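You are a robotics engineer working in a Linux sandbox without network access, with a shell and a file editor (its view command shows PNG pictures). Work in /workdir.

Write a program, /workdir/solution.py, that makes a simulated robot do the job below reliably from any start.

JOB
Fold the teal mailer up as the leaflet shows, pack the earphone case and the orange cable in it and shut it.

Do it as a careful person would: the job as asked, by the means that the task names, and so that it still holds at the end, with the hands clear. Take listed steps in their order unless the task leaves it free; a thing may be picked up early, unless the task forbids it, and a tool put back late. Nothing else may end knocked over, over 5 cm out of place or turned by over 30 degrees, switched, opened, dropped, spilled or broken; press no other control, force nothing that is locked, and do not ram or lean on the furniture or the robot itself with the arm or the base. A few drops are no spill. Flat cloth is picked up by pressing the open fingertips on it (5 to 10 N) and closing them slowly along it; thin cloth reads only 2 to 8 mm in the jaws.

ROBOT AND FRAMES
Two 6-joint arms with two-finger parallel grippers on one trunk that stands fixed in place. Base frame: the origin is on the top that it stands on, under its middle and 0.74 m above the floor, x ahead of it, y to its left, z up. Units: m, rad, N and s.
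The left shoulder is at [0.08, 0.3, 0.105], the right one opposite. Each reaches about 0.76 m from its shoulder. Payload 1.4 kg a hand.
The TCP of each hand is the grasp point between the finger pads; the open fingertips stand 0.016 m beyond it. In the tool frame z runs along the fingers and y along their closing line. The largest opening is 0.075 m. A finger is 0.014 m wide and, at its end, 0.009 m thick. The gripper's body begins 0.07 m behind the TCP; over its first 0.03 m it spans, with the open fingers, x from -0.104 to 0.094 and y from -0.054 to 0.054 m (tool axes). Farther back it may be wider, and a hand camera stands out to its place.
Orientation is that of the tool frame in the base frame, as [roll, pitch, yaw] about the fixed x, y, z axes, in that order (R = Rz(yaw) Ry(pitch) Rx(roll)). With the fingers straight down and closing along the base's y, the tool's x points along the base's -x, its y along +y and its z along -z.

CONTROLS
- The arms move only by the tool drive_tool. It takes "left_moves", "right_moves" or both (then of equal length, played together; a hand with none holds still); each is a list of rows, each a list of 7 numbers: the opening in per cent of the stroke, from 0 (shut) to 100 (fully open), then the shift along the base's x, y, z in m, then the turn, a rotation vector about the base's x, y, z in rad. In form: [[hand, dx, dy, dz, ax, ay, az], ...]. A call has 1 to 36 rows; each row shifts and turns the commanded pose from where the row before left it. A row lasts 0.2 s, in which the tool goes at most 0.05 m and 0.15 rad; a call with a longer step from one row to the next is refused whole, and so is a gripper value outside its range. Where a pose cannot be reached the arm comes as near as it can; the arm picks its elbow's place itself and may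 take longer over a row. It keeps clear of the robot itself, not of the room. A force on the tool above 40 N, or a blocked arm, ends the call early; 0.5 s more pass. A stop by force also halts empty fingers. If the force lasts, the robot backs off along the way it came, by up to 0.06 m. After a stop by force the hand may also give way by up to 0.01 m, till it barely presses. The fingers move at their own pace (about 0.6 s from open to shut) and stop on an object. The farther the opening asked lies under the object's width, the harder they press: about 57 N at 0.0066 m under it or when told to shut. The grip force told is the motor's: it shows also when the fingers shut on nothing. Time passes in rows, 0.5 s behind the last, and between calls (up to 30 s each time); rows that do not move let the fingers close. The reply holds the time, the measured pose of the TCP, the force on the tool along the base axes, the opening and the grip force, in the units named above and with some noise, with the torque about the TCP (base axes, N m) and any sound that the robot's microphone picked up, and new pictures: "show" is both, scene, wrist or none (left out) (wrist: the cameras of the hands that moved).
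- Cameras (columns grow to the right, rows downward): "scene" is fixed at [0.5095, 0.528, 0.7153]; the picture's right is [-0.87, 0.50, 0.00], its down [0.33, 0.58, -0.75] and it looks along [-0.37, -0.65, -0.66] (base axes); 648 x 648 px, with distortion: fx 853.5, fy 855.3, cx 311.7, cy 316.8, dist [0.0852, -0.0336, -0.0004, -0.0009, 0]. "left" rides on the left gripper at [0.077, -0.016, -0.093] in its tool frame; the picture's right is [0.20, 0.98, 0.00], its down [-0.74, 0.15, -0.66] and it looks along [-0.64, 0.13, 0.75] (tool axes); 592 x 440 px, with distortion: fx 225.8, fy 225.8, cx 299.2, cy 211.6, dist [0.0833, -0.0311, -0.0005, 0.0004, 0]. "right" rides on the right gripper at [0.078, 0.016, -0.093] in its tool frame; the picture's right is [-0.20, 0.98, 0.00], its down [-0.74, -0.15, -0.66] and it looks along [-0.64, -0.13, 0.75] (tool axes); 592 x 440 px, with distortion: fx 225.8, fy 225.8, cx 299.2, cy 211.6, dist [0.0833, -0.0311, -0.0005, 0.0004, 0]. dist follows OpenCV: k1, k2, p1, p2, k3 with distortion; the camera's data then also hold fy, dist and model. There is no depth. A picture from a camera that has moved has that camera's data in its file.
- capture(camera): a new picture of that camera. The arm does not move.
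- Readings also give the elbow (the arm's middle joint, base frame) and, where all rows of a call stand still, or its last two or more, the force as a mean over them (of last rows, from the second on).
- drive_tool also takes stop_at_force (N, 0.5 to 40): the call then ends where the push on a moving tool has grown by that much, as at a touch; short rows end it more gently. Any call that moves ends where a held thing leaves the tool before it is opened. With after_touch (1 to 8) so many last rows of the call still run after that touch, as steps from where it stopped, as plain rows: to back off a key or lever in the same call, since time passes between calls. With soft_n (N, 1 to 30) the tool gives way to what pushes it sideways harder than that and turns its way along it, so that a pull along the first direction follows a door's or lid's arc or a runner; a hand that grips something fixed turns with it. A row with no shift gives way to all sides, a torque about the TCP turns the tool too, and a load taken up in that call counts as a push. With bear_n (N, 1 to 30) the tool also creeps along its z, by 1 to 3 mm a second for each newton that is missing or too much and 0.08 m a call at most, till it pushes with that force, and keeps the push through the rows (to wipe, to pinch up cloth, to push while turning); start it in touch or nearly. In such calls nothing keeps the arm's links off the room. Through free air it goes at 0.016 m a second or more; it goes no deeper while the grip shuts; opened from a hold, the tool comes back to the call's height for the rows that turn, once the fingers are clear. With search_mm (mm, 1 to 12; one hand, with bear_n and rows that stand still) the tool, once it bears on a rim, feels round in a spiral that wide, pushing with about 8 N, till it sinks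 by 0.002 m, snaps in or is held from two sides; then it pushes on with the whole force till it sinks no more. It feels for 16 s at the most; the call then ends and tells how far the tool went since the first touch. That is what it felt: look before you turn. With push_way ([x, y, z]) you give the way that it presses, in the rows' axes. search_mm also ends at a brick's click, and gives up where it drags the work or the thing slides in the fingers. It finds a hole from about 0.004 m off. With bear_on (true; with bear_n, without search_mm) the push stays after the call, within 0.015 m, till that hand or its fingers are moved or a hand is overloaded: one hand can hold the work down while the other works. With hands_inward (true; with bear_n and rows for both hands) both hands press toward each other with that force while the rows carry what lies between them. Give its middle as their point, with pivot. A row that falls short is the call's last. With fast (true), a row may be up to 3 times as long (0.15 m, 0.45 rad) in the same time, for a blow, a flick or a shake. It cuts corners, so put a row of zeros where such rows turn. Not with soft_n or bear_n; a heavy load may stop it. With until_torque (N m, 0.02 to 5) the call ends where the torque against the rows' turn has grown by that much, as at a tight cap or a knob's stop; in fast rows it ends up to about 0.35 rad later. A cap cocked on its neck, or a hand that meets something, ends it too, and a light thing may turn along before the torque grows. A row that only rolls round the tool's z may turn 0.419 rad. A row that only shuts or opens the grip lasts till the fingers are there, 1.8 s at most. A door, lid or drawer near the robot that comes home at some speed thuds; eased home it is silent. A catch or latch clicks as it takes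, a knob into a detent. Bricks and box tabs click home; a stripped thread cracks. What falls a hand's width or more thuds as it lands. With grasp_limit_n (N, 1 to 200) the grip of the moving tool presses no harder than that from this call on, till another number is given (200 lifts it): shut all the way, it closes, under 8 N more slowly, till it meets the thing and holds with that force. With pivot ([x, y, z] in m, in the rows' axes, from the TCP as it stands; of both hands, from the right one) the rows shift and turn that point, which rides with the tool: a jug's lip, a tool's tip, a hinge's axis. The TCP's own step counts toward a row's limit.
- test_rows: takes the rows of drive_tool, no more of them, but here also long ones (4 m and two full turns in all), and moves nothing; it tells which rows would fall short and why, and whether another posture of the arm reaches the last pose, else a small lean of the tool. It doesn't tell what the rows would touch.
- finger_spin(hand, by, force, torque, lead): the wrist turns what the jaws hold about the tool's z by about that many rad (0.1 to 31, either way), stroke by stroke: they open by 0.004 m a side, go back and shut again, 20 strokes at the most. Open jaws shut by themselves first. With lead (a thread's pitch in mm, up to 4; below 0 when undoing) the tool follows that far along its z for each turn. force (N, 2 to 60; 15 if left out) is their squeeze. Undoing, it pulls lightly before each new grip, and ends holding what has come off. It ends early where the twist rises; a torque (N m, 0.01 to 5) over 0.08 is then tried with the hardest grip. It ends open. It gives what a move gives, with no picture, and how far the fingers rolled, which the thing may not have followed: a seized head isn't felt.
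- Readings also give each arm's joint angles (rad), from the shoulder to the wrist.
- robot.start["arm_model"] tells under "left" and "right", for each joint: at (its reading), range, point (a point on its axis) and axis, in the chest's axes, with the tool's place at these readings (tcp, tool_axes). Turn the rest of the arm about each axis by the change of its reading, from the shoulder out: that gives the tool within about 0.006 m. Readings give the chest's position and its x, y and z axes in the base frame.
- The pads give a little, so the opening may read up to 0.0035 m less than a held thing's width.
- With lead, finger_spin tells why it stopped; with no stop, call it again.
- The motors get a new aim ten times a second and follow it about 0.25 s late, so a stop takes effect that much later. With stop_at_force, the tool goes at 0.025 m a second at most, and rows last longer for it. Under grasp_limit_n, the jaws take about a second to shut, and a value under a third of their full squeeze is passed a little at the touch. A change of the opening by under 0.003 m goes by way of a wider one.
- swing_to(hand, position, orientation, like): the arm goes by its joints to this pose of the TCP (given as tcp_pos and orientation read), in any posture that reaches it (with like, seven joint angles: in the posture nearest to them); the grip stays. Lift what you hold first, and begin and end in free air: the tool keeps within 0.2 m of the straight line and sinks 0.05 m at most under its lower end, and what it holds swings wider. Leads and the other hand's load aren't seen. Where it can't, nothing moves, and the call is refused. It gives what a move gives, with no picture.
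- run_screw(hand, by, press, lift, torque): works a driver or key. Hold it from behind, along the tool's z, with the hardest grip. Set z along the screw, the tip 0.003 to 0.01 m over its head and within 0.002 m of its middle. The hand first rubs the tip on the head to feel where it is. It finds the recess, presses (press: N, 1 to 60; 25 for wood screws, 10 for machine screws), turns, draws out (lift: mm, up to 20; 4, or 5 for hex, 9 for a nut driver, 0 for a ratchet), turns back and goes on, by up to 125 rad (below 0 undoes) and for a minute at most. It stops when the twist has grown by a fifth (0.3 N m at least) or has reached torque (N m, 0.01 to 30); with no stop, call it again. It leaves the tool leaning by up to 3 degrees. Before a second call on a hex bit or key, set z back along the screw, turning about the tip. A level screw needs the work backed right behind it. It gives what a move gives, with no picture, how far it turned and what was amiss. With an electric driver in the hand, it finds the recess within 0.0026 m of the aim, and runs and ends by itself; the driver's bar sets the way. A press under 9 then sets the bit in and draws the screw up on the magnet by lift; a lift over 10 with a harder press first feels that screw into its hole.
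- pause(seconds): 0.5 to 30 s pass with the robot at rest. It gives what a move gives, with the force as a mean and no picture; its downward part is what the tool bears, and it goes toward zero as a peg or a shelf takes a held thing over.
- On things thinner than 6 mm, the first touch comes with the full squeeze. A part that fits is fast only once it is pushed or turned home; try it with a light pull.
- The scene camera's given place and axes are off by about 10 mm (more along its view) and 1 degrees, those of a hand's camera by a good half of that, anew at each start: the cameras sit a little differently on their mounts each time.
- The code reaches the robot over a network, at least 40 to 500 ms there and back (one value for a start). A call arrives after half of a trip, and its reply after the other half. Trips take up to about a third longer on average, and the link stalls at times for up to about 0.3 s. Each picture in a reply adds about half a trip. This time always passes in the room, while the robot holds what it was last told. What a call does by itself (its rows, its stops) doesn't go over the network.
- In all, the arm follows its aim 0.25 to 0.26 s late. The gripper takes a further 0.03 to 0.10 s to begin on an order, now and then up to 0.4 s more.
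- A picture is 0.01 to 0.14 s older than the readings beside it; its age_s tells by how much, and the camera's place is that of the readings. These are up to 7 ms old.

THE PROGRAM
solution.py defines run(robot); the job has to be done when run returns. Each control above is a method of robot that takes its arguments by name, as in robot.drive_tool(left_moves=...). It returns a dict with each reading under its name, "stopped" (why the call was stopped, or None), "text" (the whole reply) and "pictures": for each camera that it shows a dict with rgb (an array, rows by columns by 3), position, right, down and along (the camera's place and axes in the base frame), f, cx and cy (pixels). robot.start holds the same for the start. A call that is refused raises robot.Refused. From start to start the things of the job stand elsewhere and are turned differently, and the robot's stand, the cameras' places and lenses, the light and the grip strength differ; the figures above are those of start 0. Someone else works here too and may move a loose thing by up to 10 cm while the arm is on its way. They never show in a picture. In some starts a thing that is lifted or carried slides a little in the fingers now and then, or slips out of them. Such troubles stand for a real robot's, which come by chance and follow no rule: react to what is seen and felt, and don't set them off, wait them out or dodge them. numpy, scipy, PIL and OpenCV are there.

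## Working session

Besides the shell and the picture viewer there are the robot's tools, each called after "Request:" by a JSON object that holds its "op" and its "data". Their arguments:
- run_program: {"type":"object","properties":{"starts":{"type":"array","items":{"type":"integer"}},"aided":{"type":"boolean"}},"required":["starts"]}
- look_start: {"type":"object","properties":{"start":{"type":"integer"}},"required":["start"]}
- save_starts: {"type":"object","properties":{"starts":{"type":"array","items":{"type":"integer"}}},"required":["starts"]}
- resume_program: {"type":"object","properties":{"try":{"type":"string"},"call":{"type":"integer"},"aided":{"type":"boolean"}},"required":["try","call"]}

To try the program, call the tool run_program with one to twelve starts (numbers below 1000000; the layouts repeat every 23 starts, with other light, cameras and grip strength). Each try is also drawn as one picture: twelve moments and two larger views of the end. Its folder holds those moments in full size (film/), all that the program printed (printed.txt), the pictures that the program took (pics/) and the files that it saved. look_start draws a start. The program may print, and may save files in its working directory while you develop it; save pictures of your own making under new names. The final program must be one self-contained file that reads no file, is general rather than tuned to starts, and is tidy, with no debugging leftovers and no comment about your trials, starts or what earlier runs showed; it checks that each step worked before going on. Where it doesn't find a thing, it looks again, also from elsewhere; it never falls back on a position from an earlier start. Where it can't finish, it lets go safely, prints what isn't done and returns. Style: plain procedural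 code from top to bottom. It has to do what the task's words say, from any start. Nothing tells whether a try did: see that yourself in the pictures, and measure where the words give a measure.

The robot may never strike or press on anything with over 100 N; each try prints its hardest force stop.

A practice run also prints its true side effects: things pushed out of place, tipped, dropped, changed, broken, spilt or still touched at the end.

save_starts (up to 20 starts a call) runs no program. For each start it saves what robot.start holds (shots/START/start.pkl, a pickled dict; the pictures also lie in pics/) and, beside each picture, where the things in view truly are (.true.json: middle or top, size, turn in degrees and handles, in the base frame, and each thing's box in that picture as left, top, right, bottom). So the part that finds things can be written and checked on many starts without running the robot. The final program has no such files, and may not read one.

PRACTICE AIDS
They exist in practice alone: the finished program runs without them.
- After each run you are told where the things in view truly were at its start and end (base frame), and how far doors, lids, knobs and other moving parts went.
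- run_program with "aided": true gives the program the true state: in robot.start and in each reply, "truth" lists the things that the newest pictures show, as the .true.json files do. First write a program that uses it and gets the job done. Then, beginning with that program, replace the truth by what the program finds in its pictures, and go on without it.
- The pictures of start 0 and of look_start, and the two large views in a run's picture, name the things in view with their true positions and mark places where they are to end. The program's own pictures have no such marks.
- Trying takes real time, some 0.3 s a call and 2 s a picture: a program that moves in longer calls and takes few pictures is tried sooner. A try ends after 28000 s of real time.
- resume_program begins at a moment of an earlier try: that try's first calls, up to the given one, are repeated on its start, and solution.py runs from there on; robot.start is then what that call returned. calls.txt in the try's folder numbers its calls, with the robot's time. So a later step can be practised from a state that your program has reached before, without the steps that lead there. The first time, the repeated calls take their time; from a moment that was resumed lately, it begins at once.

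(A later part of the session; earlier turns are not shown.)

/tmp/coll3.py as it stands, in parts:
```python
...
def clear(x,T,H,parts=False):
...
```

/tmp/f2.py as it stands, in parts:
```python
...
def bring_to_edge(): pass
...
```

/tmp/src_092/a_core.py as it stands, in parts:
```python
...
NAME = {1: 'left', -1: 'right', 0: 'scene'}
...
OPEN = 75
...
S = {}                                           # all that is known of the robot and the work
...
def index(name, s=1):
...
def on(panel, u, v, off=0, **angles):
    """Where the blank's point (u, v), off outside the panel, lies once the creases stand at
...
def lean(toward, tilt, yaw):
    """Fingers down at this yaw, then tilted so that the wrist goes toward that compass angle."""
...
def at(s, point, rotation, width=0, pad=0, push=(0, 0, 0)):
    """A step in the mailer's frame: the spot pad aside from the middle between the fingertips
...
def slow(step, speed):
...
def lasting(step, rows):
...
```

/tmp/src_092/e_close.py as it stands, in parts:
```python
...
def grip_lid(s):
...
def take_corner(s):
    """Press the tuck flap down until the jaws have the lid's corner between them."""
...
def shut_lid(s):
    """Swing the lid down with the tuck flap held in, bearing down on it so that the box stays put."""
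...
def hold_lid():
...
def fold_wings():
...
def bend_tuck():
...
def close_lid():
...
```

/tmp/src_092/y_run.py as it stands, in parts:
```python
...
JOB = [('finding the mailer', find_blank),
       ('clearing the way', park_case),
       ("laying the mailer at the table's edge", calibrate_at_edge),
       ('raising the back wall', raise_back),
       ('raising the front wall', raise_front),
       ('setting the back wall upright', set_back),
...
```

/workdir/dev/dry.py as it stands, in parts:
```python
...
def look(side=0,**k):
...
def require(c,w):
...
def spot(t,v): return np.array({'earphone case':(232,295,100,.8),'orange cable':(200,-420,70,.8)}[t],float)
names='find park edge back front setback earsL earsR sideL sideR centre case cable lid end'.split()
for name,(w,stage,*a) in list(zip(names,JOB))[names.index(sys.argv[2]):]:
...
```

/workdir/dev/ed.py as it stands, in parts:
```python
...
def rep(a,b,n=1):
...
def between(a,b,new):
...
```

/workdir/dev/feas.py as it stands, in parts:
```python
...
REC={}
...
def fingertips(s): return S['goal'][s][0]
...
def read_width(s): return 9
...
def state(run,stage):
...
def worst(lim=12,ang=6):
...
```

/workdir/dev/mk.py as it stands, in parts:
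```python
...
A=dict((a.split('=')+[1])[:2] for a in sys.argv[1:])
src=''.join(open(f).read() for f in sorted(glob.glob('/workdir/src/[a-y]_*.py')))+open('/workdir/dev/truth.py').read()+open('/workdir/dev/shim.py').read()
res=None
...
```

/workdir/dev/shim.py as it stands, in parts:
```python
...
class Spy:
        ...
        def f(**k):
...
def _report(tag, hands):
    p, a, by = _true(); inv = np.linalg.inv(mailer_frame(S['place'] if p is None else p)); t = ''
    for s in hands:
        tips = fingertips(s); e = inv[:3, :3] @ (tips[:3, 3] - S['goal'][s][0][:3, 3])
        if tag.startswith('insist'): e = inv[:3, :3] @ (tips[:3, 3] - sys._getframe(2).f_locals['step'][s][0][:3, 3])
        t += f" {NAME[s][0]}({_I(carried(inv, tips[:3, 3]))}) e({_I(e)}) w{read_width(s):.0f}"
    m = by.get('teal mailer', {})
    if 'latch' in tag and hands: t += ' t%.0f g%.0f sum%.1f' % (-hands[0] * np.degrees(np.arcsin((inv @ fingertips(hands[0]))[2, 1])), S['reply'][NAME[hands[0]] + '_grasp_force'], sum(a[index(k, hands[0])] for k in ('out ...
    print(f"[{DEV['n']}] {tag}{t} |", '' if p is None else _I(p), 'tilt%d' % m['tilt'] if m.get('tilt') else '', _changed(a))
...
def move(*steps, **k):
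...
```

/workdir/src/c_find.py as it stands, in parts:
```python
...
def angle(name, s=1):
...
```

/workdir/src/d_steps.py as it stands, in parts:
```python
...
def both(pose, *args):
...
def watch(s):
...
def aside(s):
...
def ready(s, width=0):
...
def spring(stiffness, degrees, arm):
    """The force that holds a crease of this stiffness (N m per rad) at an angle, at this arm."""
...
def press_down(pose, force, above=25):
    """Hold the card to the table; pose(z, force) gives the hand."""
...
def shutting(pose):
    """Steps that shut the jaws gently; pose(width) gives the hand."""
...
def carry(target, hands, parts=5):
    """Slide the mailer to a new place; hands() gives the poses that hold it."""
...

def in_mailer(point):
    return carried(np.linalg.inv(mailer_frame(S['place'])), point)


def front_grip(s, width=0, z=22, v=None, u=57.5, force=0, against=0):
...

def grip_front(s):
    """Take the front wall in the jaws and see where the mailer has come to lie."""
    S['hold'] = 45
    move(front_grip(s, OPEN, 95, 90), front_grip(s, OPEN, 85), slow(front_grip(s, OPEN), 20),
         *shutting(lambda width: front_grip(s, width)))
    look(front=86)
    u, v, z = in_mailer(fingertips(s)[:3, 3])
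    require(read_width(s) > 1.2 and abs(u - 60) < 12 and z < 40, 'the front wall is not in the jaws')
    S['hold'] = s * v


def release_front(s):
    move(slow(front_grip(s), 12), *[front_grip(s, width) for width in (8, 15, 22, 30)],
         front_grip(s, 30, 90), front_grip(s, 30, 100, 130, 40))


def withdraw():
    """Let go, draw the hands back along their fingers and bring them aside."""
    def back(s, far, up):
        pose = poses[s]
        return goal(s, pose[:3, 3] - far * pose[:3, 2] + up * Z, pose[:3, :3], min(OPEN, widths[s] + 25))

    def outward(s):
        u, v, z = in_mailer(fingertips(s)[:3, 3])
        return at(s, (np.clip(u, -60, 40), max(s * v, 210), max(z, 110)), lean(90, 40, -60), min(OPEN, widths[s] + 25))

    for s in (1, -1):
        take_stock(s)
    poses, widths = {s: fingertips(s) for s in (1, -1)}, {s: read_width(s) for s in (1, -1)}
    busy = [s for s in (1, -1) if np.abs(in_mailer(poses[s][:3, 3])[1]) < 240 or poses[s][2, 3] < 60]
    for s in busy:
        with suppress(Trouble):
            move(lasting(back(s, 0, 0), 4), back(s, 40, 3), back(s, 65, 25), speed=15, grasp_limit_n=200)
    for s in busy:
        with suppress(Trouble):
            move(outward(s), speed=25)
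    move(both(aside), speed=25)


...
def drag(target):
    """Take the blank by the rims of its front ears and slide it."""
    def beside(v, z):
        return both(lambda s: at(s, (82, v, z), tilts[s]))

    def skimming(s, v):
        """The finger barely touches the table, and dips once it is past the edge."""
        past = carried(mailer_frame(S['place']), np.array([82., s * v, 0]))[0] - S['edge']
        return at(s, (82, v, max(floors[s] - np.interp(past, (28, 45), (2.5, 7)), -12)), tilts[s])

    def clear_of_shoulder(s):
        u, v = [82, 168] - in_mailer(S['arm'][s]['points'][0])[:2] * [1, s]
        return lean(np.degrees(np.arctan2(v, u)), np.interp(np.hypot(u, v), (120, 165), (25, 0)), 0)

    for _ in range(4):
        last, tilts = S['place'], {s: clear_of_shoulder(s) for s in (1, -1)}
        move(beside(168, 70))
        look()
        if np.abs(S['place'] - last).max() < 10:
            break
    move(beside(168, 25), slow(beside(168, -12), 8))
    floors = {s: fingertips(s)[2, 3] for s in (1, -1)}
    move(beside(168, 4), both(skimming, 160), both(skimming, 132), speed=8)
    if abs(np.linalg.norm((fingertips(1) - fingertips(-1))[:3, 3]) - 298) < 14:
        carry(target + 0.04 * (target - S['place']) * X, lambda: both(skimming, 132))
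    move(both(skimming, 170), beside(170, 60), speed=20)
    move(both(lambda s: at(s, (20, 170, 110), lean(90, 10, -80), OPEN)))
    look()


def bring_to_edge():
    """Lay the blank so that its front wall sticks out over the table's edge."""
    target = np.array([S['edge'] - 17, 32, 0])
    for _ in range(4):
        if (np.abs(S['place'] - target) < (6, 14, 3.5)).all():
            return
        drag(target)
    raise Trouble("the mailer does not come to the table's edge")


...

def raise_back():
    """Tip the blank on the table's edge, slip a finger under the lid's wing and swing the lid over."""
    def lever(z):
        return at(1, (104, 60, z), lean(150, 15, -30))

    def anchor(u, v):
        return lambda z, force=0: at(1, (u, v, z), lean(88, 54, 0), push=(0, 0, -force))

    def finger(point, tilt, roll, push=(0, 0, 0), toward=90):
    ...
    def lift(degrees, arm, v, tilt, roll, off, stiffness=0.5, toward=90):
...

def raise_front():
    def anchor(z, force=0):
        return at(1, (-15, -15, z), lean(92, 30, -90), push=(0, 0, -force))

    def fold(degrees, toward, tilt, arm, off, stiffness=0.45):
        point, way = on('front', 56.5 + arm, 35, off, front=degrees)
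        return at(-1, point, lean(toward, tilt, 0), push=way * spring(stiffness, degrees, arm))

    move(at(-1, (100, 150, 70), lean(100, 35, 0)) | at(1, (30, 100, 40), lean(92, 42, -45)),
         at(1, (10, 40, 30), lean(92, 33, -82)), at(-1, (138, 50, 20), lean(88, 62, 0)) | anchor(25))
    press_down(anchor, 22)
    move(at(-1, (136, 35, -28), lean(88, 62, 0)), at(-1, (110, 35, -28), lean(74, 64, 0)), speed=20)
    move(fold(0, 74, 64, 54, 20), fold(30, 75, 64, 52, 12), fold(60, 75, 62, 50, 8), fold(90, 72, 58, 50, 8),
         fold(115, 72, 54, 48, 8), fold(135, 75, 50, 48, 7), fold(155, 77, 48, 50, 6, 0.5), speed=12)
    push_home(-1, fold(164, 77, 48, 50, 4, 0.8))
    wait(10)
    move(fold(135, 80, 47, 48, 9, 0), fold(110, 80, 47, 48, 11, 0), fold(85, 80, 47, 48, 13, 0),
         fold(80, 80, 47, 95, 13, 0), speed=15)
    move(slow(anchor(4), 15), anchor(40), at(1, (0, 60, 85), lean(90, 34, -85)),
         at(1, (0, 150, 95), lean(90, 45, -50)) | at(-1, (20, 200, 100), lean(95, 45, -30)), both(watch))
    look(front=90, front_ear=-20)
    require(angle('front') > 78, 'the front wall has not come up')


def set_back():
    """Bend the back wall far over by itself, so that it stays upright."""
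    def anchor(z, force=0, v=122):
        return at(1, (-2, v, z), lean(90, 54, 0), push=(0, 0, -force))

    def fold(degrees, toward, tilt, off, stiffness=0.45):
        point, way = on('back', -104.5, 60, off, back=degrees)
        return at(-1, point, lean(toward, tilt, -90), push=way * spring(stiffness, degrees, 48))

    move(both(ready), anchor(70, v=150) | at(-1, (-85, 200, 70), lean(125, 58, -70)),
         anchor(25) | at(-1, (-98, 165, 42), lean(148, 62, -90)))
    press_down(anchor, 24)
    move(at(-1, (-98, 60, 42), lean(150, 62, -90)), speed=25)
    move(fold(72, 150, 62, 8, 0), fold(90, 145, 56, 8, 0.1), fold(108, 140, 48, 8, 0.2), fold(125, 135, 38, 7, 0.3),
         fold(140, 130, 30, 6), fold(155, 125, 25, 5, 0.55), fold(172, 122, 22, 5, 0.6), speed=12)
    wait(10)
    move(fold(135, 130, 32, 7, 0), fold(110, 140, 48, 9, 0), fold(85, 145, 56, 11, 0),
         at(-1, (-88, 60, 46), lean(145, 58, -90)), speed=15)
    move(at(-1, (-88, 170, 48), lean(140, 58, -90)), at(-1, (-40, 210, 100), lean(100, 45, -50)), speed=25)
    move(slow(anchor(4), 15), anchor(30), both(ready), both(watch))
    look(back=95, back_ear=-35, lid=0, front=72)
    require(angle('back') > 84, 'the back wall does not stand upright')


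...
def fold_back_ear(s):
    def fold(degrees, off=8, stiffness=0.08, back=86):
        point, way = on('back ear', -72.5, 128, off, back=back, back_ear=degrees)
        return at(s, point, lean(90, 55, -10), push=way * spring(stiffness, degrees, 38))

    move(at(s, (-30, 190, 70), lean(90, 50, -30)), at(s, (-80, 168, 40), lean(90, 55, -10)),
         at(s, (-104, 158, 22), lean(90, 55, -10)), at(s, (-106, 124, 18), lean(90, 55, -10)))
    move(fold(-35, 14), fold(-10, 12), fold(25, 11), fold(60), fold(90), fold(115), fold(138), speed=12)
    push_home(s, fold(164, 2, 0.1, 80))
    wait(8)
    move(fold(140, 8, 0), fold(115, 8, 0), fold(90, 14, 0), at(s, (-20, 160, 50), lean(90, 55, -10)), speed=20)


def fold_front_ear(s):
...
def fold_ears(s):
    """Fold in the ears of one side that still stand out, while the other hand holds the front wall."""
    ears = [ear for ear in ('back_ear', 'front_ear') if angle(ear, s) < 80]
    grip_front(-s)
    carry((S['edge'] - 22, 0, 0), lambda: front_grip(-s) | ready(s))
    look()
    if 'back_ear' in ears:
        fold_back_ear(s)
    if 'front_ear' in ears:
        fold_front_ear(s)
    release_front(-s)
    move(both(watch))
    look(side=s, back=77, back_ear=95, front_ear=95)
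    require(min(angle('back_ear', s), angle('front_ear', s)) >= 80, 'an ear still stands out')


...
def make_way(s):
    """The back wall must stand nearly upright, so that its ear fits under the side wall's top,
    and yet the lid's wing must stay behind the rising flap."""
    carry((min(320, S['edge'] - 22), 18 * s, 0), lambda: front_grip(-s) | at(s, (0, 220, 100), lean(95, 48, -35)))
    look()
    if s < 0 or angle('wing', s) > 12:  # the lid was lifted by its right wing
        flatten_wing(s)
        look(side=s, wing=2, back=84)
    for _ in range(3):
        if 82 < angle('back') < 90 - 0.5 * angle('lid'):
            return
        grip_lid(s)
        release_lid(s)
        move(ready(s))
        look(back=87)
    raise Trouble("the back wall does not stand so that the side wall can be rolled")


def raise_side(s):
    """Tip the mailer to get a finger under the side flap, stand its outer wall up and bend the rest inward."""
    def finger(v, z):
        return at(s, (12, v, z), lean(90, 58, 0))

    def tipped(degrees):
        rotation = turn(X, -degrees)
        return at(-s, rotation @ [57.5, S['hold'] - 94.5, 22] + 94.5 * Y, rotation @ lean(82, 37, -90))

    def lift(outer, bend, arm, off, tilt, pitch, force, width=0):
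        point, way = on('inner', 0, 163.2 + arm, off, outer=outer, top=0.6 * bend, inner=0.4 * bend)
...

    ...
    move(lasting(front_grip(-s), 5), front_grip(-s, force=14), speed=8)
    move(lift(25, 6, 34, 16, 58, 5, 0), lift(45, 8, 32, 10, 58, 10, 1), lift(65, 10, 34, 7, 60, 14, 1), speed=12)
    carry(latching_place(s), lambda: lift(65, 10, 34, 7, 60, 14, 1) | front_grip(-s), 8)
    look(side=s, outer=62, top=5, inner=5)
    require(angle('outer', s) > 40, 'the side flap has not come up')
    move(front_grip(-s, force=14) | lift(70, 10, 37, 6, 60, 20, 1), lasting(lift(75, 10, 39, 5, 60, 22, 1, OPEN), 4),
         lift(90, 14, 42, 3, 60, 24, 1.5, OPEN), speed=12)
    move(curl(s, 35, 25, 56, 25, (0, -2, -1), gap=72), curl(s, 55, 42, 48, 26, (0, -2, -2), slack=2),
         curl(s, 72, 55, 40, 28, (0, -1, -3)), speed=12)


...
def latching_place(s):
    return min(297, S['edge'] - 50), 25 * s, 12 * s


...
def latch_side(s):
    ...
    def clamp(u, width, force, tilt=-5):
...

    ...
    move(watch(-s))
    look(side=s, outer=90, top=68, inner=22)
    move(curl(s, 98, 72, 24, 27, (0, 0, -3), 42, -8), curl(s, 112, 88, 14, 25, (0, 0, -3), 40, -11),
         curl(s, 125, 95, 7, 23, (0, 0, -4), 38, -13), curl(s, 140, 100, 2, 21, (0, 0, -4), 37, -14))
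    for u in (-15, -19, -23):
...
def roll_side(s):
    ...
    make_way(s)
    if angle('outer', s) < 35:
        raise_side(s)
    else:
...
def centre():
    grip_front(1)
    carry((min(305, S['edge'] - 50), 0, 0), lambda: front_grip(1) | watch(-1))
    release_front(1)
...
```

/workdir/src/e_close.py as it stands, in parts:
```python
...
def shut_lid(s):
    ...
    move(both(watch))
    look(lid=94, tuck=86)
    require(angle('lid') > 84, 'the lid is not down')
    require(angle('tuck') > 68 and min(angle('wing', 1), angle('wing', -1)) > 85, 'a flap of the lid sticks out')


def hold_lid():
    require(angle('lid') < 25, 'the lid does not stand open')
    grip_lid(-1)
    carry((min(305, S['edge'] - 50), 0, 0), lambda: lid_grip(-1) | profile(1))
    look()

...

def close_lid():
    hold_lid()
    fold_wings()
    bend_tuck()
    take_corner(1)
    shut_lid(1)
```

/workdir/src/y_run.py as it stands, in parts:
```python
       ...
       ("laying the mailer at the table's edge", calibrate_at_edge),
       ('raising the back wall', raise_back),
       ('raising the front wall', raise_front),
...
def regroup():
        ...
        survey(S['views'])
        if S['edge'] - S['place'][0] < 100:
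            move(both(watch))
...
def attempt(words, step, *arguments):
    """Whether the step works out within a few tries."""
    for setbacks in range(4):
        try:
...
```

```bash
cd /workdir; cat dev/ed.py; cp -r src /tmp/src_093; cat > /tmp/e1.py <<'E'
exec(open('/workdir/dev/ed.py').read())
f('d')
between("def grip_front(s):","def release_front(s):",'''def check_unmoved():
    last = S['place']
    look()
    require(np.abs(S['place'] - last).max() < 15, 'the mailer has been moved')


def grip_front(s):
    """Take the front wall in the jaws, and bring the mailer back if it lies far out of the way."""
    S['hold'] = 45
    move(front_grip(s, OPEN, 95, 90), front_grip(s, OPEN, 85))
    check_unmoved()
    move(slow(front_grip(s, OPEN), 20), *shutting(lambda width: front_grip(s, width)))
    look(front=86)
    u, v, z = in_mailer(fingertips(s)[:3, 3])
    require(read_width(s) > 1.2 and abs(u - 60) < 12 and z < 40, 'the front wall is not in the jaws')
    S['hold'] = s * v
    if (np.abs(S['place'] - working_place()) > (80, 65, 25)).any():
        move(aside(-s))
        carry(working_place(), lambda: front_grip(s))
        move(watch(-s))
        look()


''')
rep('''def in_mailer(point):''','''def working_place(y=0, yaw=0, x=305):
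    return np.array([min(x, S['edge'] - 18), y, yaw])


def in_mailer(point):''')
rep('''    for s in busy:
        with suppress(Trouble):
            move(lasting(back''','''    for s in sorted(busy, key=lambda s: 1.2 < widths[s] < 8):  # a hand that holds the card lets go last
        with suppress(Trouble):
            move(lasting(back''')
rep("np.interp(np.hypot(u, v), (120, 165), (25, 0)), 0)","np.interp(np.hypot(u, v), (130, 190, 420, 500), (25, 0, 0, -18)), 0)")
rep('''    move(both(skimming, 170), beside(170, 60), speed=20)
    move(both(lambda s: at(s, (20, 170, 110), lean(90, 10, -80), OPEN)))
    look()
''','''    move(both(skimming, 170), beside(170, 70), speed=20)
    look()
''')
rep('''def bring_to_edge():
    """Lay the blank so that its front wall sticks out over the table's edge."""
    target = np.array([S['edge'] - 17, 32, 0])
''','''def bring_to_edge(least_x=0):
    """Lay the blank so that its front wall sticks out over the table's edge."""
    target = np.array([max(S['edge'] - 17, least_x), 32, 0])
''')
between("def raise_back():","def raise_front():",'''def across_lid(point, tilt, roll, push=(0, 0, 0), toward=90):
    """The right hand, wide open, with the pad of its lower finger at the point."""
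    return at(-1, point, lean(toward, tilt, toward - 90 + roll), OPEN, 37, push)


def under_lid(degrees, arm, v, tilt, roll, off, stiffness=0.5):
    point, way = on('back', -56.5 - arm, v, off, back=degrees)
    return across_lid(point, tilt, roll, way * spring(stiffness, degrees, arm))


def beside_lid(degrees):
    """The way by which the right hand comes to the half raised lid."""
    return [across_lid((-20, 210, 100), 40, 30, toward=92),
            *[under_lid(degrees, 108, v, 66, 0.85 * degrees + 3, 12, 0) for v in (170, 92)]]


def lift_lid():
    """Tip the blank on the table's edge, slip a finger under the lid's wing and lift the lid half way."""
    def lever(z):
        return at(1, (104, 60, z), lean(150, 15, -30))

    def anchor(z, force=0):
        u = min(8, max(ledge - 22, ledge / 2 - 28))
        return at(1, (u, 60 + (8 - u) / 3, z), lean(88 - (8 - u) / 6, 54, 0), push=(0, 0, -force))

    bring_to_edge(347 if S['edge'] < 344 else 0)  # the tuck flap has to be clear of the mast's foot
    ledge = S['edge'] + 20 - S['place'][0]
    move(lever(70) | ready(-1, OPEN), lever(25) | across_lid((-90, 165, 70), 30, 0),
         across_lid((-160, 155, 35), 62, 10), across_lid((-168, 155, 12), 66, 10))
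    move(lever(-0.29 * (104 - ledge)), speed=6)
    move(across_lid((-170, 105, 12), 66, 10), speed=15)
    move(slow(lever(25), 8), anchor(45))
    press_down(anchor, 23)
    move(under_lid(20, 112, 98, 66, 20, 4), under_lid(40, 110, 95, 66, 38, 1), under_lid(62, 108, 92, 66, 55, -2),
         under_lid(85, 105, 90, 66, 68, -5), under_lid(105, 102, 88, 66, 75, -8), under_lid(85, 105, 90, 66, 68, -5, 0.3),
         under_lid(62, 108, 90, 66, 55, -2, 0), *beside_lid(52)[:0:-1], speed=15)
    move(beside_lid(52)[0], slow(anchor(4), 15), anchor(30), both(ready), both(watch))
    look(back=52)
    require(angle('back') > 35, 'the lid has not come up')


def raise_back():
    """Swing the lid far over, so that the back wall stays up."""
    def anchor(z, force=0):
        return at(1, (14, 112, z), lean(88, 54, 0), push=(0, 0, -force))

    bring_to_edge()
    way_in = beside_lid(angle('back'))
    move(ready(1) | ready(-1, OPEN), anchor(25) | way_in[0], way_in[1], slow(way_in[2], 20))
    press_down(anchor, 25)
    move(under_lid(62, 108, 84, 66, 55, -2, 0.2), under_lid(85, 105, 80, 66, 68, -5), under_lid(105, 102, 74, 66, 75, -8),
         under_lid(122, 100, 70, 64, 78, -9), under_lid(138, 98, 70, 60, 80, -10), under_lid(152, 98, 70, 56, 80, -10), speed=15)
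    move(under_lid(122, 100, 72, 64, 78, -5, 0.2), under_lid(100, 102, 76, 66, 75, -2, 0), under_lid(85, 105, 80, 66, 68, 3, 0),
         *beside_lid(76)[:0:-1], speed=12)
    move(way_in[0], slow(anchor(4), 15), anchor(30), both(ready), both(watch))
    look(back=72)
    require(angle('back') > 60, 'the back wall has not come up')


''')
rep("press_down(anchor, 22)","press_down(anchor, 19)")
rep('''at(-1, (-85, 200, 70), lean(125, 58, -70)),
         anchor(25) | at(-1, (-98, 165, 42), lean(148, 62, -90)))''','''at(-1, (-75, 172, 70), lean(120, 37, -70)),
         anchor(25) | at(-1, (-99, 135, 42), lean(152, 52, -90)))''')
rep("move(at(-1, (-88, 170, 48), lean(140, 58, -90)), at(-1, (-40, 210, 100), lean(100, 45, -50)), speed=25)",
    "move(at(-1, (-98, 135, 50), lean(148, 50, -90)), at(-1, (-75, 172, 75), lean(120, 38, -70)), ready(-1), speed=25)")
rep("on('back ear', -72.5, 128,","on('back ear', -78, 128,")
rep("at(s, (-104, 158, 22), lean(90, 55, -10)), at(s, (-106, 124, 18), lean(90, 55, -10)))","at(s, (-104, 158, 26), lean(90, 55, -10)), at(s, (-106, 124, 23), lean(90, 55, -10)))")
between("    ears = [ear for ear in","    release_front(-s)\n    move(both(watch))\n    look(side=s, back=77",'''    grip_front(-s)
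    carry(working_place(yaw=-14 * s), lambda: front_grip(-s) | ready(s))
    look()
    if angle('back_ear', s) < 80:
        fold_back_ear(s)
        move(ready(s))
        look(side=s, back=80, back_ear=95)
    if angle('front_ear', s) < 80:
        fold_front_ear(s)
''')
rep("carry((min(320, S['edge'] - 22), 18 * s, 0), lambda","carry(working_place(18 * s, x=320), lambda")
rep('''    move(lift(25, 6, 34, 16, 58, 5, 0), lift(45, 8, 32, 10, 58, 10, 1), lift(65, 10, 34, 7, 60, 14, 1), speed=12)
''','''    for step in (lift(25, 6, 34, 16, 58, 5, 0), lift(45, 8, 32, 10, 58, 10, 1), lift(65, 10, 34, 7, 60, 14, 1)):
        move(step, speed=12)
        require(np.linalg.norm((fingertips(s) - step[s][0])[:3, 3]) < 13, 'the fingers have caught on the side flap')
''')
rep('''    move(front_grip(-s, force=14) | lift(70, 10, 37, 6, 60, 20, 1), lasting(lift(75, 10, 39, 5, 60, 22, 1, OPEN), 4),
         lift(90, 14, 42, 3, 60, 24, 1.5, OPEN), speed=12)
''','''    move(front_grip(-s, force=14) | lift(68, 10, 35, 6, 60, 20, 1),
         *[lift(68 + width / 12, 10, 35 + width / 25, 6, 60, 22, 1, width) for width in np.linspace(5, OPEN, 11)],
         lift(90, 14, 42, 3, 60, 24, 1.5, OPEN), speed=12)
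''')
rep("return min(297, S['edge'] - 50), 25 * s, 12 * s","return working_place(25 * s, 12 * s, 297)")
rep('''    look(side=s, outer=90, top=68, inner=22)
''','''    look(side=s, outer=90, top=68, inner=22)
    require(angle('top', s) + angle('inner', s) > 50, 'the side wall has not bent over')
''')
rep("    if angle('outer', s) < 35:\n","    if angle('top', s) + angle('inner', s) < 50:\n")
rep("carry((min(305, S['edge'] - 50), 0, 0), lambda: front_grip(1)","carry(working_place(), lambda: front_grip(1)")
f('e')
rep('''    grip_lid(-1)
    carry((min(305, S['edge'] - 50), 0, 0), lambda''','''    grip_lid(-1)
    check_unmoved()
    carry(working_place(), lambda''')
rep('''    look(lid=94, tuck=86)
    require(angle('lid') > 84, 'the lid is not down')
    require(angle('tuck') > 68 and min(angle('wing', 1), angle('wing', -1)) > 85, 'a flap of the lid sticks out')
''','''    look(lid=94, tuck=86)


def lid_is_shut():
    return angle('lid') > 84 and angle('tuck') > 68 and min(angle('wing', 1), angle('wing', -1)) > 55
''')
rep('''def close_lid():
    hold_lid()
    fold_wings()
    bend_tuck()
    take_corner(1)
    shut_lid(1)
''','''def close_lid():
    if not lid_is_shut():
        hold_lid()
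        fold_wings()
        bend_tuck()
        take_corner(1)
        shut_lid(1)
    require(lid_is_shut(), 'the lid is not down with its flaps inside')
''')
f('y')
rep("       ('raising the back wall', raise_back),","       ('lifting the lid', lift_lid),\n       ('raising the back wall', raise_back),")
rep("if S['edge'] - S['place'][0] < 100:","if S['edge'] - S['place'][0] < 60 or angle('back') > 35:")
rep("for setbacks in range(4):","for setbacks in range(5):")
E
python3 /tmp/e1.py; sed -i 's/find park edge back front/find park edge lift back front/' dev/shim.py dev/dry.py; grep -n "find park" dev/*
```

```text
"""exec me; then f('d'); rep(a,b); saved at once"""
import glob
def f(x):
    global P,T
    P=x if '/' in x else glob.glob(f'/workdir/src/{x}_*.py')[0]; T=open(P).read()
def rep(a,b,n=1):
    global T
    assert T.count(a)>=1,('missing',a)
    assert n is None or T.count(a)==n,('count',T.count(a),a)
    T=T.replace(a,b); open(P,'w').write(T)
def between(a,b,new):
    global T
    i=T.index(a); j=T.index(b,i+1) if b else len(T); T=T[:i]+new+T[j:]; open(P,'w').write(T)
dev/dry.py:31:names='find park edge lift back front setback earsL earsR sideL sideR centre case cable lid end'.split()
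dev/shim.py:87:NAMES = 'find park edge lift back front setback earsL earsR sideL sideR centre case cable lid end'.split()
```

```bash
cd /workdir; grep -h "raise_side:15" runs/092*/printed.txt runs/087*/printed.txt| cut -c1-90 | head -40; python3 - <<'E'
exec(open('/workdir/dev/ed.py').read())
f('/workdir/dev/shim.py')
rep('''w{read_width(s):.0f}"''','''w{read_width(s):.0f}"
        F = np.linalg.norm(S['reply'][NAME[s] + '_wrist_force']); t += f' f{F:.0f}' if F > 24 else \'\'''')
E
cat > /tmp/f7.py <<'E'
exec(open('/workdir/dev/feas.py').read())
def bring_to_edge(least_x=0): S['place']=np.array([max(S['edge']-17,least_x),32,0.])
def spot(t,v): return np.array({'earphone case':(232,295,100,.8),'orange cable':(200,-420,70,.8)}[t],float)
def reachable(*a): return True
def find(t): return spot(t,0)
def press_side(s,c): _ps(s,c); S['clicks']+=2
exec(open('/workdir/src/d_steps.py').read().split('def press_side')[1].split('def roll_side')[0].join(['def _ps','']))
for e in (365,347,325,315,300):
    state('092_start25','back'); S['views']=[]; S['edge']=e; S['errors']={s:np.zeros(12) for s in NAME}; print('EDGE',e)
    for w,fn,*a in JOB[3:]:
        REC.clear(); 
        if 'left wall' in w: S['angles'][index('back')]=75; S['angles'][index('wing',1)]=20
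        fn(*a); print('  ',w,S['place'],worst(14,12))
E
python3 /tmp/f7.py
```

```text
[227] raise_side:15 l(7,143,93) e(1,1,-3) w0 | 322,9,5 tilt1 Ol=60
[281] raise_side:15 r(5,-143,91) e(2,-1,-5) w0 | 319,-17,-4  Cr=6 Or=60
[309] raise_side:15 l(10,144,92) e(3,0,-4) w0 | 317,9,4 tilt2 Cl=7 Il=6 Ol=59
[363] raise_side:15 r(8,-141,93) e(3,-1,-2) w0 | 316,-18,-4  Ir=6 Or=62
[186] raise_side:15 l(7,143,94) e(1,1,-1) w0 | 316,11,4 tilt4 Cl=7 Ol=58
[240] raise_side:15 r(8,-141,94) e(1,-3,-2) w0 | 316,-18,-3  Or=62
[310] raise_side:15 r(6,-141,99) e(0,2,3) w0 | 315,-10,-3  Or=42
[186] raise_side:15 l(24,148,87) e(23,8,-9) w0 | 311,13,0 tilt4 Cl=-13 Il=-28 Ol=73
[185] raise_side:15 l(6,144,93) e(0,2,-3) w0 | 317,13,3  Ol=59
[239] raise_side:15 r(6,-143,92) e(1,-1,-4) w0 | 312,-17,-3  Or=60
[181] raise_side:15 l(8,139,95) e(1,0,-1) w0 | 318,15,5 tilt1 F=87 Ol=63
[242] raise_side:15 r(7,-139,93) e(2,0,-3) w0 | 316,-21,-3  Or=62
[322] raise_side:15 l(4,140,91) e(1,2,-5) w0 | 316,16,2 tilt1 F=86 Ol=62
[383] raise_side:15 r(10,-142,92) e(1,0,-4) w0 | 316,-14,-6  Or=62
[181] raise_side:15 l(0,143,93) e(0,2,-3) w0 | 320,12,1  Ol=60
[242] raise_side:15 r(11,-141,92) e(3,-1,-4) w0 | 317,-16,-5  Cr=6 Ir=6 Or=62
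[253] raise_side:15 l(10,141,94) e(0,0,-2) w0 | 315,9,4  Ol=62
[307] raise_side:15 r(8,-144,92) e(1,-2,-4) w0 | 313,-17,-4  Or=59
[190] raise_side:15 l(4,143,93) e(0,3,-3) w0 | 319,13,3  Cl=7 Ol=59
[244] raise_side:15 r(9,-145,93) e(0,-1,-3) w0 | 316,-11,-5  Cr=7 Or=59
EDGE 365
   lifting the lid [348.  32.   0.] 
   raising the back wall [348.  32.   0.] 
   raising the front wall [348.  32.   0.] 
   setting the back wall upright [348.  32.   0.] 
   folding in the left ears [305.   0. -14.] 
   folding in the right ears [305.   0.  14.] 
   rolling the left wall [297.  25.  12.] 
   rolling the right wall [297. -25. -12.] 
   squaring the box [305.   0.   0.] 
   packing the earphone case [305.   0.   0.] 
   packing the orange cable [305.   0.   0.] 
   shutting the lid [305.   0.   0.] 
EDGE 347
   lifting the lid [330.  32.   0.] lift_lid:11r(6,0,0)
   raising the back wall [330.  32.   0.] 
   raising the front wall [330.  32.   0.] 
   setting the back wall upright [330.  32.   0.] 
   folding in the left ears [305.   0. -14.] 
   folding in the right ears [305.   0.  14.] 
   rolling the left wall [297.  25.  12.] 
   rolling the right wall [297. -25. -12.] 
   squaring the box [305.   0.   0.] 
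   packing the earphone case [305.   0.   0.] 
   packing the orange cable [305.   0.   0.] 
   shutting the lid [305.   0.   0.] 
EDGE 325
   lifting the lid [347.  32.   0.] 
   raising the back wall [308.  32.   0.] 
   raising the front wall [308.  32.   0.] 
   setting the back wall upright [308.  32.   0.] set_back:9r(7,0,0) set_back:18r(10,0,0)
   folding in the left ears [305.   0. -14.] 
   folding in the right ears [305.   0.  14.] 
   rolling the left wall [297.  25.  12.] 
   rolling the right wall [297. -25. -12.] 
   squaring the box [305.   0.   0.] 
   packing the earphone case [305.   0.   0.] 
   packing the orange cable [305.   0.   0.] 
   shutting the lid [305.   0.   0.] 
EDGE 315
   lifting the lid [347.  32.   0.] 
   raising the back wall [298.  32.   0.] 
   raising the front wall [298.  32.   0.] 
   setting the back wall upright [298.  32.   0.] set_back:9r(-1,0,0) set_back:18r(4,0,0)
   folding in the left ears [297.   0. -14.] 
   folding in the right ears [297.   0.  14.] 
   rolling the left wall [297.  25.  12.] 
   rolling the right wall [297. -25. -12.] 
   squaring the box [297.   0.   0.] 
   packing the earphone case [297.   0.   0.] 
   packing the orange cable [297.   0.   0.] 
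   shutting the lid [297.   0.   0.] 
EDGE 300
   lifting the lid [347.  32.   0.] 
   raising the back wall [283.  32.   0.] raise_back:7r(14,0,0)
   raising the front wall [283.  32.   0.] 
   setting the back wall upright [283.  32.   0.] set_back:9r(-10,0,0) set_back:18r(-2,0,0)
   folding in the left ears [282.   0. -14.] 
   folding in the right ears [282.   0.  14.] 
   rolling the left wall [282.  25.  12.] make_way:3l(10,0,0) flatten_wing:7l(13,0,0)
   rolling the right wall [282. -25. -12.] 
   squaring the box [282.   0.   0.] 
   packing the earphone case [282.   0.   0.] 
   packing the orange cable [282.   0.   0.] 
   shutting the lid [282.   0.   0.] 
```

```bash
cd /workdir; cat > /tmp/e2.py <<'E'
exec(open('/workdir/dev/ed.py').read())
f('d')
rep('''    target = np.array([max(S['edge'] - 17, least_x), 32, 0])
''','''    x = max(S['edge'] - 17, least_x)
    target = np.array([x, 32, np.interp(x, (290, 325), (10, 0))])  # near the robot, a turn gives the right hand room
''')
E
python3 /tmp/e2.py; python3 dev/dry.py 092_start25 edge 2>&1 | tail -25; python3 dev/mk.py
```

```text
== edge 0
Traceback (most recent call last):
  File "/workdir/dev/dry.py", line 33, in <module>
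    print('==',name,round(S['robot'].t)); stage(*a)
                                          ~~~~~^^^^
  File "<string>", line 1023, in calibrate_at_edge
  File "<string>", line 1019, in bring_to_edge
Trouble: the mailer does not come to the table's edge
built 1768
```

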